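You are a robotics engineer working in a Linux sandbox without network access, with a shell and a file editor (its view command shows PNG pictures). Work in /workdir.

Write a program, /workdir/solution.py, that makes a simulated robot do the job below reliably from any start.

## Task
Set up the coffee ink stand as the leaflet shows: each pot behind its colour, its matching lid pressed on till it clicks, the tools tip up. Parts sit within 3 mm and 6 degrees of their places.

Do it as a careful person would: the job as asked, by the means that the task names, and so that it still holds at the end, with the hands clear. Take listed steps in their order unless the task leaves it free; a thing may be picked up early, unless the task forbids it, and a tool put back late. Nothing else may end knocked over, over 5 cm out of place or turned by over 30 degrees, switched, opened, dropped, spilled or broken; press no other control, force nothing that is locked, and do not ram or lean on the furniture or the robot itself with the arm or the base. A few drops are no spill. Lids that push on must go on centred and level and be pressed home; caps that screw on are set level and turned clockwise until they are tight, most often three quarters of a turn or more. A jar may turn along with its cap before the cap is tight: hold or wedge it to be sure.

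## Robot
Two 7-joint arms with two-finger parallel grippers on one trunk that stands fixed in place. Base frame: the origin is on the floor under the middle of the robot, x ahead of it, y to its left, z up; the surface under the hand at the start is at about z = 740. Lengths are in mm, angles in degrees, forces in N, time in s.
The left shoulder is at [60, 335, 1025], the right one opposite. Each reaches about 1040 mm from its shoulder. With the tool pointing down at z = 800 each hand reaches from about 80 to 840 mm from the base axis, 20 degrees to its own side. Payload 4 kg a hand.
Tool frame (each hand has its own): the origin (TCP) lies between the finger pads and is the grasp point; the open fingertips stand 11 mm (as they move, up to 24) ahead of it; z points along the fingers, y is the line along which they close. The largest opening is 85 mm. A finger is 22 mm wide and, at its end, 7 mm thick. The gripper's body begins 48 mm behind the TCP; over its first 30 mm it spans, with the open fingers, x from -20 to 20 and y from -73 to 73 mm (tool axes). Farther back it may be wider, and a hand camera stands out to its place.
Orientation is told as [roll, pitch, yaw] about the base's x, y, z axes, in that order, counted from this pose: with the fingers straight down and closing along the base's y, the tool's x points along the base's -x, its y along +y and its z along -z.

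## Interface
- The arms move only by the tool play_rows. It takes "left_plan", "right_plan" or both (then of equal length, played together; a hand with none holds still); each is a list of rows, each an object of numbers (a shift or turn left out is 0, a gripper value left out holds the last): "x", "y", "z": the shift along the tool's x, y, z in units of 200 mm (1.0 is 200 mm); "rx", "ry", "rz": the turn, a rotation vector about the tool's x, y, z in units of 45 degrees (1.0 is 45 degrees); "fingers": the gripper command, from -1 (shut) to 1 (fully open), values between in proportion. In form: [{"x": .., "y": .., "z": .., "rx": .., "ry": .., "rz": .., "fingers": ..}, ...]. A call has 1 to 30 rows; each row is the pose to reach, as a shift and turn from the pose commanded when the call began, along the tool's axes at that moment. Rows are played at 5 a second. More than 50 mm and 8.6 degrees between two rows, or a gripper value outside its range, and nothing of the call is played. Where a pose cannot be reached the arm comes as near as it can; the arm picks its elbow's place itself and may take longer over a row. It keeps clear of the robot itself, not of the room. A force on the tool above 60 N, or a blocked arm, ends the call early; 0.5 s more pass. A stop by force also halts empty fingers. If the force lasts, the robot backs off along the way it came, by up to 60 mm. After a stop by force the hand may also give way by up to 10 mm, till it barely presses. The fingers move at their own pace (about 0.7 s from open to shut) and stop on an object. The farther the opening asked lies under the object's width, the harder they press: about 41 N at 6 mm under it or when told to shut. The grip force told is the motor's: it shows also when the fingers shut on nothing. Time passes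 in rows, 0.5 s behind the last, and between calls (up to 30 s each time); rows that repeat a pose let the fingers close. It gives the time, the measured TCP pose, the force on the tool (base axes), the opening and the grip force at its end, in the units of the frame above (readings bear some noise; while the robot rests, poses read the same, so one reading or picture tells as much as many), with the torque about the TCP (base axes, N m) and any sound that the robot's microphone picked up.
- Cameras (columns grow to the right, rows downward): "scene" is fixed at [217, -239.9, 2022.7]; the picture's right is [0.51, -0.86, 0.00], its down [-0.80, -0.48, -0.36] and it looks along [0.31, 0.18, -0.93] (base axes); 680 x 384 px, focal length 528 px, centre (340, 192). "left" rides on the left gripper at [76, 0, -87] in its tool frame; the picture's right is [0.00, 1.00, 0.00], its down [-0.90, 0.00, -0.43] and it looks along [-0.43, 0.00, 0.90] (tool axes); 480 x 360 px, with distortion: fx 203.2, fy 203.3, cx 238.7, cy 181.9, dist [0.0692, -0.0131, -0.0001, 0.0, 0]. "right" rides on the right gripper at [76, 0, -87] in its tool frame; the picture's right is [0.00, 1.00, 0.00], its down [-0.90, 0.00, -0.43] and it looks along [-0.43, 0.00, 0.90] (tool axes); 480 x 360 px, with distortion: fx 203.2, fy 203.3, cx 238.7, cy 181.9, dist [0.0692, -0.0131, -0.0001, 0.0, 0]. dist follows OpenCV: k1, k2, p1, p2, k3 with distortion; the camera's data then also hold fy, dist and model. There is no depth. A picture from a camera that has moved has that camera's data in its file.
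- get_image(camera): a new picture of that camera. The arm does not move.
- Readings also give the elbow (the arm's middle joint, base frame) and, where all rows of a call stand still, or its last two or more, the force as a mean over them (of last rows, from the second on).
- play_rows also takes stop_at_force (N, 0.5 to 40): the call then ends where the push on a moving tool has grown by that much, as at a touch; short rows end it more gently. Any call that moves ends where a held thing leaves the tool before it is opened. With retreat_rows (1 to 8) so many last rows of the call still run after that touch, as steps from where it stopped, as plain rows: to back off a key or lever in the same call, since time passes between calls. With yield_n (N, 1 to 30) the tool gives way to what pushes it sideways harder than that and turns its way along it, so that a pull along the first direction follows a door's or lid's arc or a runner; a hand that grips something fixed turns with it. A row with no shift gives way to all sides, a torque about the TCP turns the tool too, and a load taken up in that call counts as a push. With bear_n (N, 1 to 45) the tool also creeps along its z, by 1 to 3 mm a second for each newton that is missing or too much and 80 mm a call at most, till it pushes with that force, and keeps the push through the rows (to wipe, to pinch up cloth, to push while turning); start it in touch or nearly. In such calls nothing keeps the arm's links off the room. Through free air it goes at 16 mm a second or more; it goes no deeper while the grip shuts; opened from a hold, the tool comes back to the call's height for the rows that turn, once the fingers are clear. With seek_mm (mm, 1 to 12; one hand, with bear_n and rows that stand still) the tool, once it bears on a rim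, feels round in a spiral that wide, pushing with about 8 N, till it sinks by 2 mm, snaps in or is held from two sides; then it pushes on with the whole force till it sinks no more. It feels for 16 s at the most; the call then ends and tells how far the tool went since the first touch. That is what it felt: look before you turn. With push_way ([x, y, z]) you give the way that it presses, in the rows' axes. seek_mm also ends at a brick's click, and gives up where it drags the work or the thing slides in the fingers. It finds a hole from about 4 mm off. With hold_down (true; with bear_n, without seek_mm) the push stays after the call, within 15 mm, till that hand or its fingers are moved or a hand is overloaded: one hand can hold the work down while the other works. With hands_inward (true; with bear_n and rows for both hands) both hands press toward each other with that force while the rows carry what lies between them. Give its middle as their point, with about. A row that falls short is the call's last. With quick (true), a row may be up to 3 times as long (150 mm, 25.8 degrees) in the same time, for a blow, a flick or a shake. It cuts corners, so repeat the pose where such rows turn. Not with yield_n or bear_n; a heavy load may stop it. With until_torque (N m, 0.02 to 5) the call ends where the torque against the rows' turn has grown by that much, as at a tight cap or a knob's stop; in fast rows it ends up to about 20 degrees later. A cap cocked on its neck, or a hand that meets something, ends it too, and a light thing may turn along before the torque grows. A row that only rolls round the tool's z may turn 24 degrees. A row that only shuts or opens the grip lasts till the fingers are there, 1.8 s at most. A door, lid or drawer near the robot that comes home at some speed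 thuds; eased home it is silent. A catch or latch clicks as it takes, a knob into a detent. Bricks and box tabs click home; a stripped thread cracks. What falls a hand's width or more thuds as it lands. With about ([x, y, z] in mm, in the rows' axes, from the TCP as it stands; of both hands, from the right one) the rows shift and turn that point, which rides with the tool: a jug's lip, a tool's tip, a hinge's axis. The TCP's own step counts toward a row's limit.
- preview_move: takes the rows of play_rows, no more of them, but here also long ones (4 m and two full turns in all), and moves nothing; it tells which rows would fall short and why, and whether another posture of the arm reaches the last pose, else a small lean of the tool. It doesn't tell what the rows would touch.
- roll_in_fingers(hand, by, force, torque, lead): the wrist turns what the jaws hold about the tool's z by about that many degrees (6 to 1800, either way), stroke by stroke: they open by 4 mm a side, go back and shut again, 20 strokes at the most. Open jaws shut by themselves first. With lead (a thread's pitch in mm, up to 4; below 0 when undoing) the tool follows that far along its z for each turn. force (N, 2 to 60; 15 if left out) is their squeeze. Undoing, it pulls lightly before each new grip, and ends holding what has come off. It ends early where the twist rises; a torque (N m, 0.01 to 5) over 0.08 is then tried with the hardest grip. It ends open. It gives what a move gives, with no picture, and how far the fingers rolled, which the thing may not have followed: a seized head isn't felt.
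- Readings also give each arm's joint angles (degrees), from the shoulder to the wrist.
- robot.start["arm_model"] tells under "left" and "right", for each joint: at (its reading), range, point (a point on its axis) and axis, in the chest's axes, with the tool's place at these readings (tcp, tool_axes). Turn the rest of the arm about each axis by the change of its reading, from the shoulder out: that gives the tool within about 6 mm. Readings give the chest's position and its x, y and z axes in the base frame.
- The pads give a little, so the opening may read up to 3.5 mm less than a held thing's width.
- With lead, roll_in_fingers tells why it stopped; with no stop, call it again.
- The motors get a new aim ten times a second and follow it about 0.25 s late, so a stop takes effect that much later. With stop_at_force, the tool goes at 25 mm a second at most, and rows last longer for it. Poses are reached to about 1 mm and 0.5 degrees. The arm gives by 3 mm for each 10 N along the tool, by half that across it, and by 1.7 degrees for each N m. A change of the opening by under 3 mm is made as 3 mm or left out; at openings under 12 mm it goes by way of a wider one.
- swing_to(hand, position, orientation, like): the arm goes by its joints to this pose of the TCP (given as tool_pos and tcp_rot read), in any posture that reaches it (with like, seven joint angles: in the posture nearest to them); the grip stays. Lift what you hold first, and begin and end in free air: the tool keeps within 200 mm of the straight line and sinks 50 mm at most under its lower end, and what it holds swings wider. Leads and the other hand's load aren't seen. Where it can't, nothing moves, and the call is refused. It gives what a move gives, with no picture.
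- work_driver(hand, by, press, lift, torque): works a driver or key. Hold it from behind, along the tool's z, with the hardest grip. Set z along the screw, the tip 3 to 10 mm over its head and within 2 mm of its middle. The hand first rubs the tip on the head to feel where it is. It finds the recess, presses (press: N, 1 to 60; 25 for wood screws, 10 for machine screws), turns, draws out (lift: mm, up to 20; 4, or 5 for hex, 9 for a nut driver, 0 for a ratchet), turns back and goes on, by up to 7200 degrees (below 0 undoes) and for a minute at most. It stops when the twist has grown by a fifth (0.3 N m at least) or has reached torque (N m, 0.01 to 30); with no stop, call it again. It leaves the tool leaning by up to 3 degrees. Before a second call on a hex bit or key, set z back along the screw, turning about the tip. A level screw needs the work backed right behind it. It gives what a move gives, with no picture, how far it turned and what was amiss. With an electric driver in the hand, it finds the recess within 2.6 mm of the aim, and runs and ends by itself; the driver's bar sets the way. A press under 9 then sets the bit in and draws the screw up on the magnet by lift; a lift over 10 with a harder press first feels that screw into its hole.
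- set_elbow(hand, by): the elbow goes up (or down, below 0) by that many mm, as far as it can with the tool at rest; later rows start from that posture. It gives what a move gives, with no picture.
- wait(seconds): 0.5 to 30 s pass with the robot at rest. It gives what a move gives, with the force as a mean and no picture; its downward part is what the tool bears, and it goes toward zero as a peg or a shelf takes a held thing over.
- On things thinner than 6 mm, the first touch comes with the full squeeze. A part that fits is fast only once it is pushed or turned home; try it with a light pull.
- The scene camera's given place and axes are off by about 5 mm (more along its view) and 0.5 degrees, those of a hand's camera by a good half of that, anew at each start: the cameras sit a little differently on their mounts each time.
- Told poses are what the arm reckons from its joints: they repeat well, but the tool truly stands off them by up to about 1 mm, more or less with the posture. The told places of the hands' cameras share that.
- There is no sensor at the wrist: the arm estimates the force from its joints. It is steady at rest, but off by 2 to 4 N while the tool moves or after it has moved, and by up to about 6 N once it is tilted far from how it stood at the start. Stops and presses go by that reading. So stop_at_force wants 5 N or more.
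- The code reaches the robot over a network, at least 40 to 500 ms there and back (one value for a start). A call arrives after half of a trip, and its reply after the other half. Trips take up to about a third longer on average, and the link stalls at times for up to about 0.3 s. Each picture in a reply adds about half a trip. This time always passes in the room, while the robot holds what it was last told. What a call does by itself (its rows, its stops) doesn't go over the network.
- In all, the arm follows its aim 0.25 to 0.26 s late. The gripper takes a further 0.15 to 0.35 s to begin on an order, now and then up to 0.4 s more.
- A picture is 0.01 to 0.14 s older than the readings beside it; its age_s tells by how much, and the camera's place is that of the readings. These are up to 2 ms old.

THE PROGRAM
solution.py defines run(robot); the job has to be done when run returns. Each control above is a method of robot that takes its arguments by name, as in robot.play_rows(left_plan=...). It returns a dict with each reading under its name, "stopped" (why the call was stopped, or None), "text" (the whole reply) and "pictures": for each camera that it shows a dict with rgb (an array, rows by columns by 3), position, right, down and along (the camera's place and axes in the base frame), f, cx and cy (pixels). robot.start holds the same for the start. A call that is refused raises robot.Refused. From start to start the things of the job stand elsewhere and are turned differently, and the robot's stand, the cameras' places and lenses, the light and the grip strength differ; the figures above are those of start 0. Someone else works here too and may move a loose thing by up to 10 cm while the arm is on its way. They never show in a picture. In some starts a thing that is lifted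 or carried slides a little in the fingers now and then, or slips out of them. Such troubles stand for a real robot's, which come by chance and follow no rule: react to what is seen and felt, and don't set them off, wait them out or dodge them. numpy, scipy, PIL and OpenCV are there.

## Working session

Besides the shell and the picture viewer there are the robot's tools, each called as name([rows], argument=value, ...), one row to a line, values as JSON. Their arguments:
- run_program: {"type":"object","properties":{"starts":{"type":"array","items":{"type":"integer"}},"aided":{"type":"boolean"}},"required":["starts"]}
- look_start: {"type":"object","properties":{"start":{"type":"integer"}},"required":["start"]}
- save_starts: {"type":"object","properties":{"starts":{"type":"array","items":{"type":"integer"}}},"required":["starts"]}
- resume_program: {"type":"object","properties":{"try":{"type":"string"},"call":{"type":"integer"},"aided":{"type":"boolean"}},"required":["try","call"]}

Start 0 reads:
t: 0.0
left_tool_pos: [523.0, 147.5, 1026.9]
left_tcp_rot: [0.0, 0.0, 0.0]
left_force: [0.0, 0.0, 0.0]
left_ft_torque: [0.0, 0.0, 0.0]
left_grip_width: 85.1
left_finger_force: 0.0
left_joint angles: [-0.9, 32.0, -39.4, 73.9, 19.9, 80.9, 142.8]
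left_elbow: [279.1, 340.0, 1384.0]
right_tool_pos: [426.3, -171.6, 1079.2]
right_tcp_rot: [0.0, 0.0, 0.0]
right_force: [0.0, 0.0, 0.0]
right_ft_torque: [0.0, 0.0, 0.0]
right_grip_width: 85.1
right_finger_force: 0.1
right_joint angles: [-7.0, 16.1, -40.4, 85.6, 10.4, 82.1, 146.3]
right_elbow: [171.1, -349.9, 1430.1]
chest position: [-0.1, -0.0, 1024.7]
chest axes: [[1.0, 0.0004, 0.0], [-0.0004, 1.0, 0.0], [0.0, 0.0, 1.0]]
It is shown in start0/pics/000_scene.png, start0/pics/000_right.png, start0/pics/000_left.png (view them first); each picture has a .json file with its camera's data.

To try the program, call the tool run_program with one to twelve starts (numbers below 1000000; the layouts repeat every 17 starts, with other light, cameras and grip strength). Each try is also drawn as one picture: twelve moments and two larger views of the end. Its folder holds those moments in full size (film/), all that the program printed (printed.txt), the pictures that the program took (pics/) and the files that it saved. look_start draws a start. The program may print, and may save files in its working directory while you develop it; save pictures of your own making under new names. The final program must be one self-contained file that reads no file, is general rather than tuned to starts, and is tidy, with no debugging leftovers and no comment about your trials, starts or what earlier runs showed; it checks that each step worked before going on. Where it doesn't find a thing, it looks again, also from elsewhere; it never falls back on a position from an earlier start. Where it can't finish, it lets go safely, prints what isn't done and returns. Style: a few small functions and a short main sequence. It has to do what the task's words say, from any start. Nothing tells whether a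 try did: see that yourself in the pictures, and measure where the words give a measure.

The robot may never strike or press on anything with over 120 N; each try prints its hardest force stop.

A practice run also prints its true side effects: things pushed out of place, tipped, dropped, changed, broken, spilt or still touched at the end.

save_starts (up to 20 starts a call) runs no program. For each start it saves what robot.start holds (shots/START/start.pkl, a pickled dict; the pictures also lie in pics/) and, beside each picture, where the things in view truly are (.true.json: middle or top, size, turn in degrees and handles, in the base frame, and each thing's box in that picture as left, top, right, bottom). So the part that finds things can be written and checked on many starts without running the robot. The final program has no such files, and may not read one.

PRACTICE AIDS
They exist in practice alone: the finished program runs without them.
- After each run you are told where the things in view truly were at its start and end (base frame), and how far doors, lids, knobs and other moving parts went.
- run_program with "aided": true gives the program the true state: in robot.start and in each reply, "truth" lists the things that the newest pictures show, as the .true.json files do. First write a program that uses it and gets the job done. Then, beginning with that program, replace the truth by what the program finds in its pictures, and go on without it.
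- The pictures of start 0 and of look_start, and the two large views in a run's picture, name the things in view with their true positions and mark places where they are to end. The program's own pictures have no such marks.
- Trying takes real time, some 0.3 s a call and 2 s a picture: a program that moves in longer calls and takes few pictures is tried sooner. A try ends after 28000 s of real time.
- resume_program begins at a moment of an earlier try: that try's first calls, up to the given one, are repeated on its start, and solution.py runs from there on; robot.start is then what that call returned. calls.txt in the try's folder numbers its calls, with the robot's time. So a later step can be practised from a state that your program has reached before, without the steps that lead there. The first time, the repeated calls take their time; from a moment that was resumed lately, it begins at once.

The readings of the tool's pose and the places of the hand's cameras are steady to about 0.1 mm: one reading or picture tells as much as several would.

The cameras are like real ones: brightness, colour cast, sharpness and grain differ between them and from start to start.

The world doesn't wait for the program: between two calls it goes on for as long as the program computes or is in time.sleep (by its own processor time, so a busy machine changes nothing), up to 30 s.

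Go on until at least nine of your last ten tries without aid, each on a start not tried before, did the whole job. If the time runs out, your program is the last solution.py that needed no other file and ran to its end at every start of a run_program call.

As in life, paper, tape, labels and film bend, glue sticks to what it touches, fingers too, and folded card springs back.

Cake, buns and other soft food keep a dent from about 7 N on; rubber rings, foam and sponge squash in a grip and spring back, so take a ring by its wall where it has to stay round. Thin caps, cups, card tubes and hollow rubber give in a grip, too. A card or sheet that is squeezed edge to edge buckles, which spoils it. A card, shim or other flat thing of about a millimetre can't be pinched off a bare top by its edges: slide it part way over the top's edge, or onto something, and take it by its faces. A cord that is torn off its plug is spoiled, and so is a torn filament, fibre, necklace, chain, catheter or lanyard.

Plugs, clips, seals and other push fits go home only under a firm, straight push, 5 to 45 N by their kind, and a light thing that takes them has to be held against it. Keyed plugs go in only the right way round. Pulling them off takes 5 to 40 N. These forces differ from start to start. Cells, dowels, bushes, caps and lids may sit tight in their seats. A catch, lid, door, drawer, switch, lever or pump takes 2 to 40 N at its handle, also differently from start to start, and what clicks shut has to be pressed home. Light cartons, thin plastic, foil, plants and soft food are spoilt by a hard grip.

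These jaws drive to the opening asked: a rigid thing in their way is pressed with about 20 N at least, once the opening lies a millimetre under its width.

```bash
cd /workdir; ls -laR . | head -50; for f in start0/pics/*.json; do echo $f; cat $f; echo; done; nproc; free -g
```

```text
.:
total 16
drwxr-xr-x  4 agent agent 4096 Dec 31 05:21 .
drwxr-xr-x 22 root  root  4096 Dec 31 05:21 ..
drwxr-xr-x  2 agent agent 4096 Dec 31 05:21 pics
drwxr-xr-x  3 agent agent 4096 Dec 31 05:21 start0

./pics:
total 8
drwxr-xr-x 2 agent agent 4096 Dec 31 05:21 .
drwxr-xr-x 4 agent agent 4096 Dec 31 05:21 ..

./start0:
total 12
drwxr-xr-x 3 agent agent 4096 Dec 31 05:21 .
drwxr-xr-x 4 agent agent 4096 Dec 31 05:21 ..
drwxr-xr-x 2 agent agent 4096 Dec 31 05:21 pics

./start0/pics:
total 964
drwxr-xr-x 2 agent agent   4096 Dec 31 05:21 .
drwxr-xr-x 3 agent agent   4096 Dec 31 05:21 ..
-rw-r--r-- 1 agent agent    266 Jan  1  1970 000_left.json
-rw-r--r-- 1 agent agent 263955 Jan  1  1970 000_left.png
-rw-r--r-- 1 agent agent    271 Jan  1  1970 000_right.json
-rw-r--r-- 1 agent agent 250905 Jan  1  1970 000_right.png
-rw-r--r-- 1 agent agent    196 Jan  1  1970 000_scene.json
-rw-r--r-- 1 agent agent 445297 Jan  1  1970 000_scene.png
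start0/pics/000_left.json
{"position": [446.5, 147.0, 1113.6], "right": [0.0007, 1.0, 0.0], "down": [0.9027, -0.0006, 0.4303], "along": [0.4303, -0.0003, -0.9027], "f": 203.2, "cx": 238.7, "cy": 181.9, "fy": 203.3, "dist": [0.0692, -0.0131, -0.0001, 0.0, 0], "model": "radial", "age_s": 0.04}
start0/pics/000_right.json
{"position": [350.6, -172.8, 1165.7], "right": [-0.0003, 1.0, 0.0014], "down": [0.9026, -0.0003, 0.4306], "along": [0.4306, 0.0013, -0.9026], "f": 203.2, "cx": 238.7, "cy": 181.9, "fy": 203.3, "dist": [0.0692, -0.0131, -0.0001, 0.0, 0], "model": "radial", "age_s": 0.038}
start0/pics/000_scene.json
{"position": [217.0, -239.9, 2022.7], "right": [0.5121, -0.8589, 0.0], "down": [-0.8023, -0.4783, -0.3572], "along": [0.3068, 0.1829, -0.934], "f": 527.5, "cx": 340.0, "cy": 192.0, "age_s": 0.069}
2
               total        used        free      shared  buff/cache   available
Mem:               3           0           3           0           0           3
Swap:              0           0           0
```

View /workdir/start0/pics/000_scene.png

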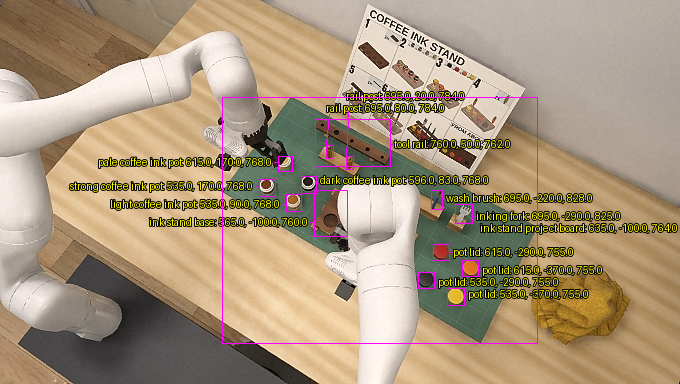

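View /workdir/start0/pics/000_right.png

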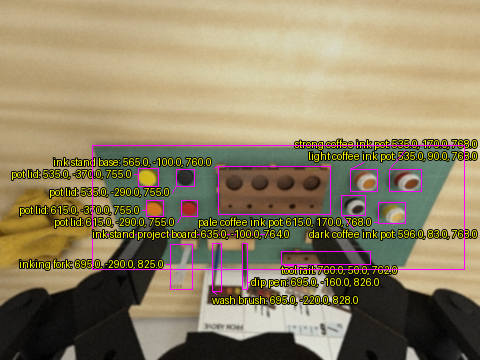

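View /workdir/start0/pics/000_left.png

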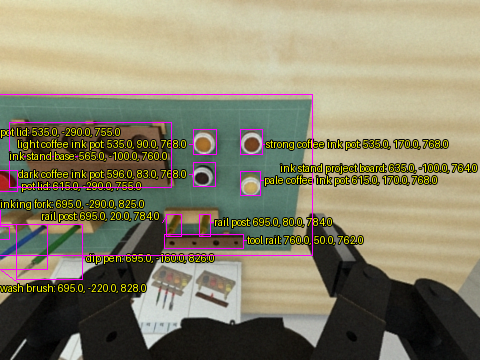

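save_starts(starts=[0,1,2,3,4,5,6,7,8,9,10,11,12,13,14,15,16])

```text
shots/0: start.pkl, pics/000_scene.true.json, pics/000_right.true.json, pics/000_left.true.json
shots/1: start.pkl, pics/000_scene.true.json, pics/000_right.true.json, pics/000_left.true.json
shots/2: start.pkl, pics/000_scene.true.json, pics/000_right.true.json, pics/000_left.true.json
shots/3: start.pkl, pics/000_scene.true.json, pics/000_right.true.json, pics/000_left.true.json
shots/4: start.pkl, pics/000_scene.true.json, pics/000_right.true.json, pics/000_left.true.json
shots/5: start.pkl, pics/000_scene.true.json, pics/000_right.true.json, pics/000_left.true.json
shots/6: start.pkl, pics/000_scene.true.json, pics/000_right.true.json, pics/000_left.true.json
shots/7: start.pkl, pics/000_scene.true.json, pics/000_right.true.json, pics/000_left.true.json
shots/8: start.pkl, pics/000_scene.true.json, pics/000_right.true.json, pics/000_left.true.json
shots/9: start.pkl, pics/000_scene.true.json, pics/000_right.true.json, pics/000_left.true.json
shots/10: start.pkl, pics/000_scene.true.json, pics/000_right.true.json, pics/000_left.true.json
shots/11: start.pkl, pics/000_scene.true.json, pics/000_right.true.json, pics/000_left.true.json
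shots/12: start.pkl, pics/000_scene.true.json, pics/000_right.true.json, pics/000_left.true.json
shots/13: start.pkl, pics/000_scene.true.json, pics/000_right.true.json, pics/000_left.true.json
shots/14: start.pkl, pics/000_scene.true.json, pics/000_right.true.json, pics/000_left.true.json
shots/15: start.pkl, pics/000_scene.true.json, pics/000_right.true.json, pics/000_left.true.json
shots/16: start.pkl, pics/000_scene.true.json, pics/000_right.true.json, pics/000_left.true.json
```

```bash
cd /workdir; ls shots/0 shots/0/pics; cat shots/0/pics/000_scene.true.json; echo; python3 -c "
import pickle
d=pickle.load(open('shots/0/start.pkl','rb'))
for k,v in d.items():
    if k=='pictures':
        for c,p in v.items(): print(c,{a:(b if a!='rgb' else b.shape) for a,b in p.items()})
    else: print(k,':',v)
"; python3 -V; pip list 2>/dev/null
```

```text
shots/0:
pics
start.pkl

shots/0/pics:
000_left.json
000_left.png
000_left.true.json
000_right.json
000_right.png
000_right.true.json
000_scene.json
000_scene.png
000_scene.true.json
{"time_s": 0.0, "things": [{"name": "pale coffee ink pot", "centre": [615.0, 170.0, 768.0], "size": [36.0, 36.0, 38.0], "yaw": -90.0, "tilt": 0, "foot_top_z": [749.0, 787.0], "box": [278, 156, 292, 171]}, {"name": "light coffee ink pot", "centre": [535.0, 90.0, 768.0], "size": [36.0, 36.0, 38.0], "yaw": -90.0, "tilt": 0, "foot_top_z": [749.0, 787.0], "box": [286, 194, 301, 211]}, {"name": "strong coffee ink pot", "centre": [535.0, 170.0, 768.0], "size": [36.0, 36.0, 38.0], "yaw": -90.0, "tilt": 0, "foot_top_z": [749.0, 787.0], "box": [259, 179, 275, 196]}, {"name": "dark coffee ink pot", "centre": [596.0, 83.0, 768.0], "size": [36.0, 36.0, 38.0], "yaw": 35.0, "tilt": 0, "foot_top_z": [749.0, 787.0], "box": [301, 176, 316, 193]}, {"name": "rail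 post", "centre": [695.0, 80.0, 784.0], "size": [16.0, 16.0, 66.0], "yaw": -90.0, "tilt": 0, "foot_top_z": [751.0, 817.0], "box": [326, 145, 333, 158]}, {"name": "rail post", "centre": [695.0, 20.0, 784.0], "size": [16.0, 16.0, 66.0], "yaw": -90.0, "tilt": 0, "foot_top_z": [751.0, 817.0], "box": [346, 156, 353, 169]}, {"name": "tool rail", "centre": [760.0, 50.0, 762.0], "size": [216.0, 28.0, 10.0], "yaw": -90.0, "tilt": 0, "foot_top_z": [757.0, 767.0], "box": [315, 119, 390, 166]}, {"name": "inking fork", "centre": [695.0, -290.0, 825.0], "size": [22.0, 4.0, 152.0], "yaw": -90.0, "tilt": 0, "foot_top_z": [749.0, 901.0], "box": [455, 204, 472, 223]}, {"name": "wash brush", "centre": [695.0, -220.0, 828.0], "size": [9.0, 9.0, 158.0], "yaw": -90.0, "tilt": 0, "foot_top_z": [749.0, 907.0], "box": [431, 190, 442, 209]}, {"name": "dip pen", "centre": [695.0, -160.0, 826.0], "size": [11.0, 11.0, 154.0], "yaw": -90.0, "tilt": 0, "foot_top_z": [749.0, 903.0]}, {"name": "pot lid", "centre": [535.0, -370.0, 755.0], "size": [37.0, 37.0, 12.0], "yaw": -90.0, "tilt": 0, "foot_top_z": [749.0, 761.0], "box": [447, 288, 464, 305]}, {"name": "pot lid", "centre": [615.0, -370.0, 755.0], "size": [37.0, 37.0, 12.0], "yaw": -90.0, "tilt": 0, "foot_top_z": [749.0, 761.0], "box": [462, 260, 478, 276]}, {"name": "pot lid", "centre": [615.0, -290.0, 755.0], "size": [37.0, 37.0, 12.0], "yaw": -90.0, "tilt": 0, "foot_top_z": [749.0, 761.0], "box": [433, 244, 449, 260]}, {"name": "pot lid", "centre": [535.0, -290.0, 755.0], "size": [37.0, 37.0, 12.0], "yaw": -90.0, "tilt": 0, "foot_top_z": [749.0, 761.0], "box": [418, 272, 434, 288]}, {"name": "ink stand base", "centre": [565.0, -100.0, 760.0], "size": [230.0, 108.0, 22.0], "yaw": -90.0, "tilt": 0, "foot_top_z": [749.0, 771.0], "box": [314, 190, 347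, 236]}, {"name": "ink stand project board", "centre": [635.0, -100.0, 764.0], "size": [740.0, 330.0, 49.0], "yaw": -90.0, "tilt": 0, "foot_top_z": [740.0, 789.0], "box": [222, 97, 537, 343]}]}
stopped : None
text : t: 0.0
left_tool_pos: [523.0, 147.5, 1026.9]
left_tcp_rot: [0.0, 0.0, 0.0]
left_force: [0.0, 0.0, 0.0]
left_ft_torque: [0.0, 0.0, 0.0]
left_grip_width: 85.1
left_finger_force: 0.0
left_joint angles: [-0.9, 32.0, -39.4, 73.9, 19.9, 80.9, 142.8]
left_elbow: [279.1, 340.0, 1384.0]
right_tool_pos: [426.3, -171.6, 1079.2]
right_tcp_rot: [0.0, 0.0, 0.0]
right_force: [0.0, 0.0, 0.0]
right_ft_torque: [0.0, 0.0, 0.0]
right_grip_width: 85.1
right_finger_force: 0.1
right_joint angles: [-7.0, 16.1, -40.4, 85.6, 10.4, 82.1, 146.3]
right_elbow: [171.1, -349.9, 1430.1]
chest position: [-0.1, -0.0, 1024.7]
chest axes: [[1.0, 0.0004, 0.0], [-0.0004, 1.0, 0.0], [0.0, 0.0, 1.0]]
t : 0.0
left_tool_pos : [523.0, 147.5, 1026.9]
left_tcp_rot : [0.0, 0.0, 0.0]
left_force : [0.0, 0.0, 0.0]
left_ft_torque : [0.0, 0.0, 0.0]
left_grip_width : 85.1
left_finger_force : 0.0
left_joint angles : [-0.9, 32.0, -39.4, 73.9, 19.9, 80.9, 142.8]
left_elbow : [279.1, 340.0, 1384.0]
right_tool_pos : [426.3, -171.6, 1079.2]
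right_tcp_rot : [0.0, 0.0, 0.0]
right_force : [0.0, 0.0, 0.0]
right_ft_torque : [0.0, 0.0, 0.0]
right_grip_width : 85.1
right_finger_force : 0.1
right_joint angles : [-7.0, 16.1, -40.4, 85.6, 10.4, 82.1, 146.3]
right_elbow : [171.1, -349.9, 1430.1]
chest position : [-0.1, -0.0, 1024.7]
chest axes : [[1.0, 0.0004, 0.0], [-0.0004, 1.0, 0.0], [0.0, 0.0, 1.0]]
scene {'position': array([ 217. , -239.9, 2022.7]), 'right': array([ 0.5121, -0.8589,  0.    ]), 'down': array([-0.8023, -0.4783, -0.3572]), 'along': array([ 0.3068,  0.1829, -0.934 ]), 'f': 527.5, 'cx': 340.0, 'cy': 192.0, 'age_s': 0.069, 'rgb': (384, 680, 3)}
right {'position': array([ 350.6, -172.8, 1165.7]), 'right': array([-3.0e-04,  1.0e+00,  1.4e-03]), 'down': array([ 9.026e-01, -3.000e-04,  4.306e-01]), 'along': array([ 0.4306,  0.0013, -0.9026]), 'f': 203.2, 'cx': 238.7, 'cy': 181.9, 'fy': 203.3, 'dist': array([ 0.0692, -0.0131, -0.0001,  0.    ,  0.    ]), 'model': 'radial', 'age_s': 0.038, 'rgb': (360, 480, 3)}
left {'position': array([ 446.5,  147. , 1113.6]), 'right': array([7.e-04, 1.e+00, 0.e+00]), 'down': array([ 9.027e-01, -6.000e-04,  4.303e-01]), 'along': array([ 4.303e-01, -3.000e-04, -9.027e-01]), 'f': 203.2, 'cx': 238.7, 'cy': 181.9, 'fy': 203.3, 'dist': array([ 0.0692, -0.0131, -0.0001,  0.    ,  0.    ]), 'model': 'radial', 'age_s': 0.04, 'rgb': (360, 480, 3)}
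arm_model : {'left': {'at': [-0.91, 31.97, -39.4, 73.88, 19.88, 80.9, 142.82], 'range': [[-175.0, 175.0], [-126.0, 126.0], [-175.0, 175.0], [2.0, 145.0], [-175.0, 175.0], [-117.0, 117.0], [-175.0, 175.0]], 'point': [[60.0, 330.0, -128.4], [59.9, 335.4, 0.0], [171.2, 343.5, 178.5], [279.2, 340.3, 359.1], [439.7, 210.8, 328.4], [522.9, 147.4, 311.7], [522.9, 147.1, 144.2]], 'axis': [[0.0, 0.0, -1.0], [-0.0158, 0.9999, 0.0], [0.5294, 0.0084, 0.8483], [0.5261, 0.7812, -0.336], [0.7863, -0.5974, -0.1576], [0.6049, 0.7963, -0.0003], [0.0002, -0.0006, -1.0]], 'slides': [False, False, False, False, False, False, False], 'tcp': [522.9, 147.1, 2.2], 'tool_axes': [[-1.0, 0.0008, -0.0002], [0.0008, 1.0, -0.0006], [0.0002, -0.0006, -1.0]]}, 'right': {'at': [-6.96, 16.05, -40.36, 85.58, 10.4, 82.13, 146.3], 'range': [[-175.0, 175.0], [-126.0, 126.0], [-175.0, 175.0], [2.0, 145.0], [-175.0, 175.0], [-117.0, 117.0], [-175.0, 175.0]], 'point': [[60.0, -330.0, -128.4], [59.4, -335.3, 0.0], [116.3, -348.7, 202.2], [170.7, -350.5, 405.5], [339.2, -230.5, 378.3], [426.4, -172.2, 363.9], [426.3, -171.9, 196.4]], 'axis': [[0.0, 0.0, 1.0], [0.1211, 0.9926, 0.0], [-0.2745, 0.0335, -0.961], [-0.5254, 0.8318, 0.1791], [-0.8241, -0.5499, 0.1361], [-0.555, 0.8319, 0.0003], [-0.0005, -0.0007, 1.0]], 'slides': [False, False, False, False, False, False, False], 'tcp': [426.4, -171.8, 54.4], 'tool_axes': [[-1.0, -0.0001, -0.0005], [-0.0001, 1.0, 0.0007], [0.0005, 0.0007, -1.0]]}}
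Python 3.13.15
```

```bash
cd /workdir; python3 -c "
import numpy, scipy, cv2, PIL; print(numpy.__version__, scipy.__version__, cv2.__version__, PIL.__version__)
import json
for s in range(17):
    T={}
    for c in ['scene','left','right']:
        for t in json.load(open(f'shots/{s}/pics/000_{c}.true.json'))['things']:
            T[(t['name'],tuple(t['centre']))]=t
    print('---',s)
    for k,t in T.items(): print('  ',t['name'],t['centre'],t['size'],t['yaw'],t['tilt'],t['foot_top_z'], {a:b for a,b in t.items() if a not in ('name','centre','size','yaw','tilt','foot_top_z','box')} or '')
"
python3 -c "
import cv2, numpy as np
ims=[cv2.imread(f'/workdir/shots/{s}/pics/000_scene.png') for s in range(17)]
ims.append(ims[0]*0)
import os; os.makedirs('/workdir/v',exist_ok=True)
for k in range(3):
    a=ims[k*6:k*6+6]
    cv2.imwrite(f'/workdir/v/sc{k}.png',np.vstack([np.hstack(a[i*2:i*2+2]) for i in range(3)]))
cv2.imwrite('/workdir/v/a.png',cv2.resize(ims[0][0:200,300:560],None,fx=5,fy=5,interpolation=cv2.INTER_CUBIC))
"
```

```text
2.3.5 1.16.1 4.12.0 12.3.0
--- 0
   pale coffee ink pot [615.0, 170.0, 768.0] [36.0, 36.0, 38.0] -90.0 0 [749.0, 787.0] 
   light coffee ink pot [535.0, 90.0, 768.0] [36.0, 36.0, 38.0] -90.0 0 [749.0, 787.0] 
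   strong coffee ink pot [535.0, 170.0, 768.0] [36.0, 36.0, 38.0] -90.0 0 [749.0, 787.0] 
   dark coffee ink pot [596.0, 83.0, 768.0] [36.0, 36.0, 38.0] 35.0 0 [749.0, 787.0] 
   rail post [695.0, 80.0, 784.0] [16.0, 16.0, 66.0] -90.0 0 [751.0, 817.0] 
   rail post [695.0, 20.0, 784.0] [16.0, 16.0, 66.0] -90.0 0 [751.0, 817.0] 
   tool rail [760.0, 50.0, 762.0] [216.0, 28.0, 10.0] -90.0 0 [757.0, 767.0] 
   inking fork [695.0, -290.0, 825.0] [22.0, 4.0, 152.0] -90.0 0 [749.0, 901.0] 
   wash brush [695.0, -220.0, 828.0] [9.0, 9.0, 158.0] -90.0 0 [749.0, 907.0] 
   dip pen [695.0, -160.0, 826.0] [11.0, 11.0, 154.0] -90.0 0 [749.0, 903.0] 
   pot lid [535.0, -370.0, 755.0] [37.0, 37.0, 12.0] -90.0 0 [749.0, 761.0] 
   pot lid [615.0, -370.0, 755.0] [37.0, 37.0, 12.0] -90.0 0 [749.0, 761.0] 
   pot lid [615.0, -290.0, 755.0] [37.0, 37.0, 12.0] -90.0 0 [749.0, 761.0] 
   pot lid [535.0, -290.0, 755.0] [37.0, 37.0, 12.0] -90.0 0 [749.0, 761.0] 
   ink stand base [565.0, -100.0, 760.0] [230.0, 108.0, 22.0] -90.0 0 [749.0, 771.0] 
   ink stand project board [635.0, -100.0, 764.0] [740.0, 330.0, 49.0] -90.0 0 [740.0, 789.0] 
--- 1
   pale coffee ink pot [615.0, 270.0, 768.0] [36.0, 36.0, 38.0] -90.0 0 [749.0, 787.0] 
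   light coffee ink pot [549.0, 190.0, 768.0] [36.0, 36.0, 38.0] 165.0 0 [749.0, 787.0] 
   strong coffee ink pot [535.0, 270.0, 768.0] [36.0, 36.0, 38.0] -90.0 0 [749.0, 787.0] 
   dark coffee ink pot [630.0, 209.0, 768.0] [36.0, 36.0, 38.0] -56.0 0 [749.0, 787.0] 
   rail post [695.0, 180.0, 784.0] [16.0, 16.0, 66.0] -90.0 0 [751.0, 817.0] 
   rail post [695.0, 120.0, 784.0] [16.0, 16.0, 66.0] -90.0 0 [751.0, 817.0] 
   tool rail [760.0, 150.0, 762.0] [216.0, 28.0, 10.0] -90.0 0 [757.0, 767.0] 
   inking fork [695.0, -190.0, 825.0] [22.0, 4.0, 152.0] -90.0 0 [749.0, 901.0] 
   wash brush [695.0, -120.0, 828.0] [9.0, 9.0, 158.0] -90.0 0 [749.0, 907.0] 
   dip pen [695.0, -60.0, 826.0] [11.0, 11.0, 154.0] -90.0 0 [749.0, 903.0] 
   pot lid [535.0, -270.0, 755.0] [37.0, 37.0, 12.0] -90.0 0 [749.0, 761.0] 
   pot lid [615.0, -270.0, 755.0] [37.0, 37.0, 12.0] -90.0 0 [749.0, 761.0] 
   pot lid [615.0, -190.0, 755.0] [37.0, 37.0, 12.0] -90.0 0 [749.0, 761.0] 
   pot lid [535.0, -190.0, 755.0] [37.0, 37.0, 12.0] -90.0 0 [749.0, 761.0] 
   ink stand base [565.0, 0.0, 760.0] [230.0, 108.0, 22.0] -90.0 0 [749.0, 771.0] 
   ink stand project board [635.0, 0.0, 764.0] [740.0, 330.0, 49.0] -90.0 0 [740.0, 789.0] 
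--- 2
   pale coffee ink pot [615.0, 270.0, 768.0] [36.0, 36.0, 38.0] -90.0 0 [749.0, 787.0] 
   light coffee ink pot [516.0, 187.0, 768.0] [36.0, 36.0, 38.0] -164.0 0 [749.0, 787.0] 
   strong coffee ink pot [535.0, 270.0, 768.0] [36.0, 36.0, 38.0] -90.0 0 [749.0, 787.0] 
   dark coffee ink pot [615.0, 190.0, 768.0] [36.0, 36.0, 38.0] -90.0 0 [749.0, 787.0] 
   rail post [695.0, 180.0, 784.0] [16.0, 16.0, 66.0] -90.0 0 [751.0, 817.0] 
   rail post [695.0, 120.0, 784.0] [16.0, 16.0, 66.0] -90.0 0 [751.0, 817.0] 
   tool rail [760.0, 150.0, 762.0] [216.0, 28.0, 10.0] -90.0 0 [757.0, 767.0] 
   inking fork [695.0, -190.0, 825.0] [22.0, 4.0, 152.0] -90.0 0 [749.0, 901.0] 
   wash brush [695.0, -120.0, 828.0] [9.0, 9.0, 158.0] -90.0 0 [749.0, 907.0] 
   dip pen [695.0, -60.0, 826.0] [11.0, 11.0, 154.0] -90.0 0 [749.0, 903.0] 
   pot lid [535.0, -270.0, 755.0] [37.0, 37.0, 12.0] -90.0 0 [749.0, 761.0] 
   pot lid [615.0, -270.0, 755.0] [37.0, 37.0, 12.0] -90.0 0 [749.0, 761.0] 
   pot lid [611.0, -206.0, 755.0] [37.0, 37.0, 12.0] -171.0 0 [749.0, 761.0] 
   pot lid [535.0, -190.0, 755.0] [37.0, 37.0, 12.0] -90.0 0 [749.0, 761.0] 
   ink stand base [565.0, 0.0, 760.0] [230.0, 108.0, 22.0] -90.0 0 [749.0, 771.0] 
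   ink stand project board [635.0, 0.0, 764.0] [740.0, 330.0, 49.0] -90.0 0 [740.0, 789.0] 
--- 3
   pale coffee ink pot [615.0, 120.0, 768.0] [36.0, 36.0, 38.0] -90.0 0 [749.0, 787.0] 
   light coffee ink pot [516.0, 54.0, 768.0] [36.0, 36.0, 38.0] 113.0 0 [749.0, 787.0] 
   strong coffee ink pot [535.0, 120.0, 768.0] [36.0, 36.0, 38.0] -90.0 0 [749.0, 787.0] 
   dark coffee ink pot [610.0, 54.0, 768.0] [36.0, 36.0, 38.0] -118.0 0 [749.0, 787.0] 
   rail post [695.0, 30.0, 784.0] [16.0, 16.0, 66.0] -90.0 0 [751.0, 817.0] 
   rail post [695.0, -30.0, 784.0] [16.0, 16.0, 66.0] -90.0 0 [751.0, 817.0] 
   tool rail [760.0, 0.0, 762.0] [216.0, 28.0, 10.0] -90.0 0 [757.0, 767.0] 
   inking fork [695.0, -340.0, 825.0] [22.0, 4.0, 152.0] -90.0 0 [749.0, 901.0] 
   wash brush [695.0, -270.0, 828.0] [9.0, 9.0, 158.0] -90.0 0 [749.0, 907.0] 
   dip pen [695.0, -210.0, 826.0] [11.0, 11.0, 154.0] -90.0 0 [749.0, 903.0] 
   pot lid [535.0, -420.0, 755.0] [37.0, 37.0, 12.0] -90.0 0 [749.0, 761.0] 
   pot lid [615.0, -420.0, 755.0] [37.0, 37.0, 12.0] -90.0 0 [749.0, 761.0] 
   pot lid [615.0, -340.0, 755.0] [37.0, 37.0, 12.0] -90.0 0 [749.0, 761.0] 
   pot lid [535.0, -340.0, 755.0] [37.0, 37.0, 12.0] -90.0 0 [749.0, 761.0] 
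   ink stand base [565.0, -150.0, 760.0] [230.0, 108.0, 22.0] -90.0 0 [749.0, 771.0] 
   ink stand project board [635.0, -150.0, 764.0] [740.0, 330.0, 49.0] -90.0 0 [740.0, 789.0] 
--- 4
   pale coffee ink pot [615.0, 270.0, 768.0] [36.0, 36.0, 38.0] -90.0 0 [749.0, 787.0] 
   light coffee ink pot [535.0, 190.0, 768.0] [36.0, 36.0, 38.0] -90.0 0 [749.0, 787.0] 
   strong coffee ink pot [535.0, 270.0, 768.0] [36.0, 36.0, 38.0] -90.0 0 [749.0, 787.0] 
   dark coffee ink pot [615.0, 190.0, 768.0] [36.0, 36.0, 38.0] -90.0 0 [749.0, 787.0] 
   rail post [695.0, 180.0, 784.0] [16.0, 16.0, 66.0] -90.0 0 [751.0, 817.0] 
   rail post [695.0, 120.0, 784.0] [16.0, 16.0, 66.0] -90.0 0 [751.0, 817.0] 
   tool rail [760.0, 150.0, 762.0] [216.0, 28.0, 10.0] -90.0 0 [757.0, 767.0] 
   inking fork [695.0, -190.0, 825.0] [22.0, 4.0, 152.0] -90.0 0 [749.0, 901.0] 
   wash brush [695.0, -120.0, 828.0] [9.0, 9.0, 158.0] -90.0 0 [749.0, 907.0] 
   dip pen [695.0, -60.0, 826.0] [11.0, 11.0, 154.0] -90.0 0 [749.0, 903.0] 
   pot lid [535.0, -270.0, 755.0] [37.0, 37.0, 12.0] -90.0 0 [749.0, 761.0] 
   pot lid [598.0, -263.0, 755.0] [37.0, 37.0, 12.0] -87.0 0 [749.0, 761.0] 
   pot lid [615.0, -190.0, 755.0] [37.0, 37.0, 12.0] -90.0 0 [749.0, 761.0] 
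   pot lid [515.0, -177.0, 755.0] [37.0, 37.0, 12.0] 127.0 0 [749.0, 761.0] 
   ink stand base [565.0, 0.0, 760.0] [230.0, 108.0, 22.0] -90.0 0 [749.0, 771.0] 
   ink stand project board [635.0, 0.0, 764.0] [740.0, 330.0, 49.0] -90.0 0 [740.0, 789.0] 
--- 5
   pale coffee ink pot [615.0, 270.0, 768.0] [36.0, 36.0, 38.0] -90.0 0 [749.0, 787.0] 
   light coffee ink pot [535.0, 190.0, 768.0] [36.0, 36.0, 38.0] -90.0 0 [749.0, 787.0] 
   strong coffee ink pot [535.0, 270.0, 768.0] [36.0, 36.0, 38.0] -90.0 0 [749.0, 787.0] 
   dark coffee ink pot [615.0, 170.0, 768.0] [36.0, 36.0, 38.0] 107.0 0 [749.0, 787.0] 
   rail post [695.0, 180.0, 784.0] [16.0, 16.0, 66.0] -90.0 0 [751.0, 817.0] 
   rail post [695.0, 120.0, 784.0] [16.0, 16.0, 66.0] -90.0 0 [751.0, 817.0] 
   tool rail [760.0, 150.0, 762.0] [216.0, 28.0, 10.0] -90.0 0 [757.0, 767.0] 
   inking fork [695.0, -190.0, 825.0] [22.0, 4.0, 152.0] -90.0 0 [749.0, 901.0] 
   wash brush [695.0, -120.0, 828.0] [9.0, 9.0, 158.0] -90.0 0 [749.0, 907.0] 
   dip pen [695.0, -60.0, 826.0] [11.0, 11.0, 154.0] -90.0 0 [749.0, 903.0] 
   pot lid [535.0, -270.0, 755.0] [37.0, 37.0, 12.0] -90.0 0 [749.0, 761.0] 
   pot lid [615.0, -270.0, 755.0] [37.0, 37.0, 12.0] -90.0 0 [749.0, 761.0] 
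   pot lid [615.0, -190.0, 755.0] [37.0, 37.0, 12.0] -90.0 0 [749.0, 761.0] 
   pot lid [524.0, -171.0, 755.0] [37.0, 37.0, 12.0] 179.0 0 [749.0, 761.0] 
   ink stand base [565.0, 0.0, 760.0] [230.0, 108.0, 22.0] -90.0 0 [749.0, 771.0] 
   ink stand project board [635.0, 0.0, 764.0] [740.0, 330.0, 49.0] -90.0 0 [740.0, 789.0] 
--- 6
   pale coffee ink pot [615.0, 270.0, 768.0] [36.0, 36.0, 38.0] -90.0 0 [749.0, 787.0] 
   light coffee ink pot [535.0, 190.0, 768.0] [36.0, 36.0, 38.0] -90.0 0 [749.0, 787.0] 
   strong coffee ink pot [535.0, 270.0, 768.0] [36.0, 36.0, 38.0] -90.0 0 [749.0, 787.0] 
   dark coffee ink pot [615.0, 190.0, 768.0] [36.0, 36.0, 38.0] -90.0 0 [749.0, 787.0] 
   rail post [695.0, 180.0, 784.0] [16.0, 16.0, 66.0] -90.0 0 [751.0, 817.0] 
   rail post [695.0, 120.0, 784.0] [16.0, 16.0, 66.0] -90.0 0 [751.0, 817.0] 
   tool rail [760.0, 150.0, 762.0] [216.0, 28.0, 10.0] -90.0 0 [757.0, 767.0] 
   inking fork [695.0, -190.0, 825.0] [22.0, 4.0, 152.0] -90.0 0 [749.0, 901.0] 
   wash brush [695.0, -120.0, 828.0] [9.0, 9.0, 158.0] -90.0 0 [749.0, 907.0] 
   dip pen [695.0, -60.0, 826.0] [11.0, 11.0, 154.0] -90.0 0 [749.0, 903.0] 
   pot lid [535.0, -270.0, 755.0] [37.0, 37.0, 12.0] -90.0 0 [749.0, 761.0] 
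   pot lid [615.0, -270.0, 755.0] [37.0, 37.0, 12.0] -90.0 0 [749.0, 761.0] 
   pot lid [596.0, -189.0, 755.0] [37.0, 37.0, 12.0] 19.0 0 [749.0, 761.0] 
   pot lid [535.0, -190.0, 755.0] [37.0, 37.0, 12.0] -90.0 0 [749.0, 761.0] 
   ink stand base [565.0, 0.0, 760.0] [230.0, 108.0, 22.0] -90.0 0 [749.0, 771.0] 
   ink stand project board [635.0, 0.0, 764.0] [740.0, 330.0, 49.0] -90.0 0 [740.0, 789.0] 
--- 7
   pale coffee ink pot [606.0, 186.0, 768.0] [36.0, 36.0, 38.0] 179.0 0 [749.0, 787.0] 
   light coffee ink pot [535.0, 90.0, 768.0] [36.0, 36.0, 38.0] -90.0 0 [749.0, 787.0] 
   strong coffee ink pot [535.0, 170.0, 768.0] [36.0, 36.0, 38.0] -90.0 0 [749.0, 787.0] 
   dark coffee ink pot [615.0, 90.0, 768.0] [36.0, 36.0, 38.0] -90.0 0 [749.0, 787.0] 
   rail post [695.0, 80.0, 784.0] [16.0, 16.0, 66.0] -90.0 0 [751.0, 817.0] 
   rail post [695.0, 20.0, 784.0] [16.0, 16.0, 66.0] -90.0 0 [751.0, 817.0] 
   tool rail [760.0, 50.0, 762.0] [216.0, 28.0, 10.0] -90.0 0 [757.0, 767.0] 
   inking fork [695.0, -290.0, 825.0] [22.0, 4.0, 152.0] -90.0 0 [749.0, 901.0] 
   wash brush [695.0, -220.0, 828.0] [9.0, 9.0, 158.0] -90.0 0 [749.0, 907.0] 
   dip pen [695.0, -160.0, 826.0] [11.0, 11.0, 154.0] -90.0 0 [749.0, 903.0] 
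   pot lid [535.0, -370.0, 755.0] [37.0, 37.0, 12.0] -90.0 0 [749.0, 761.0] 
   pot lid [615.0, -370.0, 755.0] [37.0, 37.0, 12.0] -90.0 0 [749.0, 761.0] 
   pot lid [615.0, -290.0, 755.0] [37.0, 37.0, 12.0] -90.0 0 [749.0, 761.0] 
   pot lid [517.0, -309.0, 755.0] [37.0, 37.0, 12.0] 120.0 0 [749.0, 761.0] 
   ink stand base [565.0, -100.0, 760.0] [230.0, 108.0, 22.0] -90.0 0 [749.0, 771.0] 
   ink stand project board [635.0, -100.0, 764.0] [740.0, 330.0, 49.0] -90.0 0 [740.0, 789.0] 
--- 8
   pale coffee ink pot [615.0, 220.0, 768.0] [36.0, 36.0, 38.0] -90.0 0 [749.0, 787.0] 
   light coffee ink pot [535.0, 140.0, 768.0] [36.0, 36.0, 38.0] -90.0 0 [749.0, 787.0] 
   strong coffee ink pot [535.0, 220.0, 768.0] [36.0, 36.0, 38.0] -90.0 0 [749.0, 787.0] 
   dark coffee ink pot [615.0, 140.0, 768.0] [36.0, 36.0, 38.0] -90.0 0 [749.0, 787.0] 
   rail post [695.0, 130.0, 784.0] [16.0, 16.0, 66.0] -90.0 0 [751.0, 817.0] 
   rail post [695.0, 70.0, 784.0] [16.0, 16.0, 66.0] -90.0 0 [751.0, 817.0] 
   tool rail [760.0, 100.0, 762.0] [216.0, 28.0, 10.0] -90.0 0 [757.0, 767.0] 
   inking fork [695.0, -240.0, 825.0] [22.0, 4.0, 152.0] -90.0 0 [749.0, 901.0] 
   wash brush [695.0, -170.0, 828.0] [9.0, 9.0, 158.0] -90.0 0 [749.0, 907.0] 
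   dip pen [695.0, -110.0, 826.0] [11.0, 11.0, 154.0] -90.0 0 [749.0, 903.0] 
   pot lid [535.0, -320.0, 755.0] [37.0, 37.0, 12.0] -90.0 0 [749.0, 761.0] 
   pot lid [599.0, -313.0, 755.0] [37.0, 37.0, 12.0] -100.0 0 [749.0, 761.0] 
   pot lid [615.0, -240.0, 755.0] [37.0, 37.0, 12.0] -90.0 0 [749.0, 761.0] 
   pot lid [552.0, -222.0, 755.0] [37.0, 37.0, 12.0] -90.0 0 [749.0, 761.0] 
   ink stand base [565.0, -50.0, 760.0] [230.0, 108.0, 22.0] -90.0 0 [749.0, 771.0] 
   ink stand project board [635.0, -50.0, 764.0] [740.0, 330.0, 49.0] -90.0 0 [740.0, 789.0] 
--- 9
   pale coffee ink pot [615.0, 170.0, 768.0] [36.0, 36.0, 38.0] -90.0 0 [749.0, 787.0] 
   light coffee ink pot [548.0, 78.0, 768.0] [36.0, 36.0, 38.0] -92.0 0 [749.0, 787.0] 
   strong coffee ink pot [535.0, 170.0, 768.0] [36.0, 36.0, 38.0] -90.0 0 [749.0, 787.0] 
   dark coffee ink pot [615.0, 90.0, 768.0] [36.0, 36.0, 38.0] -90.0 0 [749.0, 787.0] 
   rail post [695.0, 80.0, 784.0] [16.0, 16.0, 66.0] -90.0 0 [751.0, 817.0] 
   rail post [695.0, 20.0, 784.0] [16.0, 16.0, 66.0] -90.0 0 [751.0, 817.0] 
   tool rail [760.0, 50.0, 762.0] [216.0, 28.0, 10.0] -90.0 0 [757.0, 767.0] 
   inking fork [695.0, -290.0, 825.0] [22.0, 4.0, 152.0] -90.0 0 [749.0, 901.0] 
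   wash brush [695.0, -220.0, 828.0] [9.0, 9.0, 158.0] -90.0 0 [749.0, 907.0] 
   dip pen [695.0, -160.0, 826.0] [11.0, 11.0, 154.0] -90.0 0 [749.0, 903.0] 
   pot lid [535.0, -370.0, 755.0] [37.0, 37.0, 12.0] -90.0 0 [749.0, 761.0] 
   pot lid [615.0, -370.0, 755.0] [37.0, 37.0, 12.0] -90.0 0 [749.0, 761.0] 
   pot lid [615.0, -290.0, 755.0] [37.0, 37.0, 12.0] -90.0 0 [749.0, 761.0] 
   pot lid [535.0, -290.0, 755.0] [37.0, 37.0, 12.0] -90.0 0 [749.0, 761.0] 
   ink stand base [565.0, -100.0, 760.0] [230.0, 108.0, 22.0] -90.0 0 [749.0, 771.0] 
   ink stand project board [635.0, -100.0, 764.0] [740.0, 330.0, 49.0] -90.0 0 [740.0, 789.0] 
--- 10
   pale coffee ink pot [615.0, 220.0, 768.0] [36.0, 36.0, 38.0] -90.0 0 [749.0, 787.0] 
   light coffee ink pot [525.0, 152.0, 768.0] [36.0, 36.0, 38.0] -135.0 0 [749.0, 787.0] 
   strong coffee ink pot [535.0, 220.0, 768.0] [36.0, 36.0, 38.0] -90.0 0 [749.0, 787.0] 
   dark coffee ink pot [629.0, 156.0, 768.0] [36.0, 36.0, 38.0] -166.0 0 [749.0, 787.0] 
   rail post [695.0, 130.0, 784.0] [16.0, 16.0, 66.0] -90.0 0 [751.0, 817.0] 
   rail post [695.0, 70.0, 784.0] [16.0, 16.0, 66.0] -90.0 0 [751.0, 817.0] 
   tool rail [760.0, 100.0, 762.0] [216.0, 28.0, 10.0] -90.0 0 [757.0, 767.0] 
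   inking fork [695.0, -240.0, 825.0] [22.0, 4.0, 152.0] -90.0 0 [749.0, 901.0] 
   wash brush [695.0, -170.0, 828.0] [9.0, 9.0, 158.0] -90.0 0 [749.0, 907.0] 
   dip pen [695.0, -110.0, 826.0] [11.0, 11.0, 154.0] -90.0 0 [749.0, 903.0] 
   pot lid [535.0, -320.0, 755.0] [37.0, 37.0, 12.0] -90.0 0 [749.0, 761.0] 
   pot lid [615.0, -320.0, 755.0] [37.0, 37.0, 12.0] -90.0 0 [749.0, 761.0] 
   pot lid [615.0, -240.0, 755.0] [37.0, 37.0, 12.0] -90.0 0 [749.0, 761.0] 
   pot lid [535.0, -240.0, 755.0] [37.0, 37.0, 12.0] -90.0 0 [749.0, 761.0] 
   ink stand base [565.0, -50.0, 760.0] [230.0, 108.0, 22.0] -90.0 0 [749.0, 771.0] 
   ink stand project board [635.0, -50.0, 764.0] [740.0, 330.0, 49.0] -90.0 0 [740.0, 789.0] 
--- 11
   pale coffee ink pot [623.0, 140.0, 768.0] [36.0, 36.0, 38.0] -56.0 0 [749.0, 787.0] 
   light coffee ink pot [540.0, 21.0, 768.0] [36.0, 36.0, 38.0] 122.0 0 [749.0, 787.0] 
   strong coffee ink pot [535.0, 120.0, 768.0] [36.0, 36.0, 38.0] -90.0 0 [749.0, 787.0] 
   dark coffee ink pot [615.0, 40.0, 768.0] [36.0, 36.0, 38.0] -90.0 0 [749.0, 787.0] 
   rail post [695.0, 30.0, 784.0] [16.0, 16.0, 66.0] -90.0 0 [751.0, 817.0] 
   rail post [695.0, -30.0, 784.0] [16.0, 16.0, 66.0] -90.0 0 [751.0, 817.0] 
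   tool rail [760.0, 0.0, 762.0] [216.0, 28.0, 10.0] -90.0 0 [757.0, 767.0] 
   inking fork [695.0, -340.0, 825.0] [22.0, 4.0, 152.0] -90.0 0 [749.0, 901.0] 
   wash brush [695.0, -270.0, 828.0] [9.0, 9.0, 158.0] -90.0 0 [749.0, 907.0] 
   dip pen [695.0, -210.0, 826.0] [11.0, 11.0, 154.0] -90.0 0 [749.0, 903.0] 
   pot lid [551.0, -439.0, 755.0] [37.0, 37.0, 12.0] 17.0 0 [749.0, 761.0] 
   pot lid [627.0, -426.0, 755.0] [37.0, 37.0, 12.0] 121.0 0 [749.0, 761.0] 
   pot lid [615.0, -340.0, 755.0] [37.0, 37.0, 12.0] -90.0 0 [749.0, 761.0] 
   pot lid [535.0, -340.0, 755.0] [37.0, 37.0, 12.0] -90.0 0 [749.0, 761.0] 
   ink stand base [565.0, -150.0, 760.0] [230.0, 108.0, 22.0] -90.0 0 [749.0, 771.0] 
   ink stand project board [635.0, -150.0, 764.0] [740.0, 330.0, 49.0] -90.0 0 [740.0, 789.0] 
--- 12
   pale coffee ink pot [615.0, 270.0, 768.0] [36.0, 36.0, 38.0] -90.0 0 [749.0, 787.0] 
   light coffee ink pot [535.0, 190.0, 768.0] [36.0, 36.0, 38.0] -90.0 0 [749.0, 787.0] 
   strong coffee ink pot [535.0, 270.0, 768.0] [36.0, 36.0, 38.0] -90.0 0 [749.0, 787.0] 
   dark coffee ink pot [615.0, 190.0, 768.0] [36.0, 36.0, 38.0] -90.0 0 [749.0, 787.0] 
   rail post [695.0, 180.0, 784.0] [16.0, 16.0, 66.0] -90.0 0 [751.0, 817.0] 
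   rail post [695.0, 120.0, 784.0] [16.0, 16.0, 66.0] -90.0 0 [751.0, 817.0] 
   tool rail [760.0, 150.0, 762.0] [216.0, 28.0, 10.0] -90.0 0 [757.0, 767.0] 
   inking fork [695.0, -190.0, 825.0] [22.0, 4.0, 152.0] -90.0 0 [749.0, 901.0] 
   wash brush [695.0, -120.0, 828.0] [9.0, 9.0, 158.0] -90.0 0 [749.0, 907.0] 
   dip pen [695.0, -60.0, 826.0] [11.0, 11.0, 154.0] -90.0 0 [749.0, 903.0] 
   pot lid [552.0, -251.0, 755.0] [37.0, 37.0, 12.0] 29.0 0 [749.0, 761.0] 
   pot lid [615.0, -270.0, 755.0] [37.0, 37.0, 12.0] -90.0 0 [749.0, 761.0] 
   pot lid [615.0, -190.0, 755.0] [37.0, 37.0, 12.0] -90.0 0 [749.0, 761.0] 
   pot lid [535.0, -190.0, 755.0] [37.0, 37.0, 12.0] -90.0 0 [749.0, 761.0] 
   ink stand base [565.0, 0.0, 760.0] [230.0, 108.0, 22.0] -90.0 0 [749.0, 771.0] 
   ink stand project board [635.0, 0.0, 764.0] [740.0, 330.0, 49.0] -90.0 0 [740.0, 789.0] 
--- 13
   pale coffee ink pot [615.0, 170.0, 768.0] [36.0, 36.0, 38.0] -90.0 0 [749.0, 787.0] 
   light coffee ink pot [535.0, 90.0, 768.0] [36.0, 36.0, 38.0] -90.0 0 [749.0, 787.0] 
   strong coffee ink pot [535.0, 170.0, 768.0] [36.0, 36.0, 38.0] -90.0 0 [749.0, 787.0] 
   dark coffee ink pot [615.0, 90.0, 768.0] [36.0, 36.0, 38.0] -90.0 0 [749.0, 787.0] 
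   rail post [695.0, 80.0, 784.0] [16.0, 16.0, 66.0] -90.0 0 [751.0, 817.0] 
   rail post [695.0, 20.0, 784.0] [16.0, 16.0, 66.0] -90.0 0 [751.0, 817.0] 
   tool rail [760.0, 50.0, 762.0] [216.0, 28.0, 10.0] -90.0 0 [757.0, 767.0] 
   inking fork [695.0, -290.0, 825.0] [22.0, 4.0, 152.0] -90.0 0 [749.0, 901.0] 
   wash brush [695.0, -220.0, 828.0] [9.0, 9.0, 158.0] -90.0 0 [749.0, 907.0] 
   dip pen [695.0, -160.0, 826.0] [11.0, 11.0, 154.0] -90.0 0 [749.0, 903.0] 
   pot lid [519.0, -384.0, 755.0] [37.0, 37.0, 12.0] 67.0 0 [749.0, 761.0] 
   pot lid [615.0, -370.0, 755.0] [37.0, 37.0, 12.0] -90.0 0 [749.0, 761.0] 
   pot lid [599.0, -272.0, 755.0] [37.0, 37.0, 12.0] 13.0 0 [749.0, 761.0] 
   pot lid [532.0, -281.0, 755.0] [37.0, 37.0, 12.0] -127.0 0 [749.0, 761.0] 
   ink stand base [565.0, -100.0, 760.0] [230.0, 108.0, 22.0] -90.0 0 [749.0, 771.0] 
   ink stand project board [635.0, -100.0, 764.0] [740.0, 330.0, 49.0] -90.0 0 [740.0, 789.0] 
--- 14
   pale coffee ink pot [615.0, 320.0, 768.0] [36.0, 36.0, 38.0] -90.0 0 [749.0, 787.0] 
   light coffee ink pot [535.0, 240.0, 768.0] [36.0, 36.0, 38.0] -90.0 0 [749.0, 787.0] 
   strong coffee ink pot [535.0, 320.0, 768.0] [36.0, 36.0, 38.0] -90.0 0 [749.0, 787.0] 
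   dark coffee ink pot [615.0, 240.0, 768.0] [36.0, 36.0, 38.0] -90.0 0 [749.0, 787.0] 
   rail post [695.0, 230.0, 784.0] [16.0, 16.0, 66.0] -90.0 0 [751.0, 817.0] 
   rail post [695.0, 170.0, 784.0] [16.0, 16.0, 66.0] -90.0 0 [751.0, 817.0] 
   tool rail [760.0, 200.0, 762.0] [216.0, 28.0, 10.0] -90.0 0 [757.0, 767.0] 
   inking fork [695.0, -140.0, 825.0] [22.0, 4.0, 152.0] -90.0 0 [749.0, 901.0] 
   wash brush [695.0, -70.0, 828.0] [9.0, 9.0, 158.0] -90.0 0 [749.0, 907.0] 
   dip pen [695.0, -10.0, 826.0] [11.0, 11.0, 154.0] -90.0 0 [749.0, 903.0] 
   pot lid [535.0, -220.0, 755.0] [37.0, 37.0, 12.0] -90.0 0 [749.0, 761.0] 
   pot lid [602.0, -205.0, 755.0] [37.0, 37.0, 12.0] -58.0 0 [749.0, 761.0] 
   pot lid [615.0, -140.0, 755.0] [37.0, 37.0, 12.0] -90.0 0 [749.0, 761.0] 
   pot lid [534.0, -159.0, 755.0] [37.0, 37.0, 12.0] 135.0 0 [749.0, 761.0] 
   ink stand base [565.0, 50.0, 760.0] [230.0, 108.0, 22.0] -90.0 0 [749.0, 771.0] 
   ink stand project board [635.0, 50.0, 764.0] [740.0, 330.0, 49.0] -90.0 0 [740.0, 789.0] 
--- 15
   pale coffee ink pot [615.0, 170.0, 768.0] [36.0, 36.0, 38.0] -90.0 0 [749.0, 787.0] 
   light coffee ink pot [535.0, 90.0, 768.0] [36.0, 36.0, 38.0] -90.0 0 [749.0, 787.0] 
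   strong coffee ink pot [547.0, 171.0, 768.0] [36.0, 36.0, 38.0] 57.0 0 [749.0, 787.0] 
   dark coffee ink pot [629.0, 100.0, 768.0] [36.0, 36.0, 38.0] -79.0 0 [749.0, 787.0] 
   rail post [695.0, 80.0, 784.0] [16.0, 16.0, 66.0] -90.0 0 [751.0, 817.0] 
   rail post [695.0, 20.0, 784.0] [16.0, 16.0, 66.0] -90.0 0 [751.0, 817.0] 
   tool rail [760.0, 50.0, 762.0] [216.0, 28.0, 10.0] -90.0 0 [757.0, 767.0] 
   inking fork [695.0, -290.0, 825.0] [22.0, 4.0, 152.0] -90.0 0 [749.0, 901.0] 
   wash brush [695.0, -220.0, 828.0] [9.0, 9.0, 158.0] -90.0 0 [749.0, 907.0] 
   dip pen [695.0, -160.0, 826.0] [11.0, 11.0, 154.0] -90.0 0 [749.0, 903.0] 
   pot lid [535.0, -370.0, 755.0] [37.0, 37.0, 12.0] -90.0 0 [749.0, 761.0] 
   pot lid [615.0, -370.0, 755.0] [37.0, 37.0, 12.0] -90.0 0 [749.0, 761.0] 
   pot lid [615.0, -290.0, 755.0] [37.0, 37.0, 12.0] -90.0 0 [749.0, 761.0] 
   pot lid [535.0, -290.0, 755.0] [37.0, 37.0, 12.0] -90.0 0 [749.0, 761.0] 
   ink stand base [565.0, -100.0, 760.0] [230.0, 108.0, 22.0] -90.0 0 [749.0, 771.0] 
   ink stand project board [635.0, -100.0, 764.0] [740.0, 330.0, 49.0] -90.0 0 [740.0, 789.0] 
--- 16
   pale coffee ink pot [615.0, 220.0, 768.0] [36.0, 36.0, 38.0] -90.0 0 [749.0, 787.0] 
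   light coffee ink pot [535.0, 140.0, 768.0] [36.0, 36.0, 38.0] -90.0 0 [749.0, 787.0] 
   strong coffee ink pot [524.0, 208.0, 768.0] [36.0, 36.0, 38.0] -5.0 0 [749.0, 787.0] 
   dark coffee ink pot [627.0, 140.0, 768.0] [36.0, 36.0, 38.0] 93.0 0 [749.0, 787.0] 
   rail post [695.0, 130.0, 784.0] [16.0, 16.0, 66.0] -90.0 0 [751.0, 817.0] 
   rail post [695.0, 70.0, 784.0] [16.0, 16.0, 66.0] -90.0 0 [751.0, 817.0] 
   tool rail [760.0, 100.0, 762.0] [216.0, 28.0, 10.0] -90.0 0 [757.0, 767.0] 
   inking fork [695.0, -240.0, 825.0] [22.0, 4.0, 152.0] -90.0 0 [749.0, 901.0] 
   wash brush [695.0, -170.0, 828.0] [9.0, 9.0, 158.0] -90.0 0 [749.0, 907.0] 
   dip pen [695.0, -110.0, 826.0] [11.0, 11.0, 154.0] -90.0 0 [749.0, 903.0] 
   pot lid [535.0, -320.0, 755.0] [37.0, 37.0, 12.0] -90.0 0 [749.0, 761.0] 
   pot lid [615.0, -320.0, 755.0] [37.0, 37.0, 12.0] -90.0 0 [749.0, 761.0] 
   pot lid [615.0, -240.0, 755.0] [37.0, 37.0, 12.0] -90.0 0 [749.0, 761.0] 
   pot lid [535.0, -240.0, 755.0] [37.0, 37.0, 12.0] -90.0 0 [749.0, 761.0] 
   ink stand base [565.0, -50.0, 760.0] [230.0, 108.0, 22.0] -90.0 0 [749.0, 771.0] 
   ink stand project board [635.0, -50.0, 764.0] [740.0, 330.0, 49.0] -90.0 0 [740.0, 789.0] 
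```

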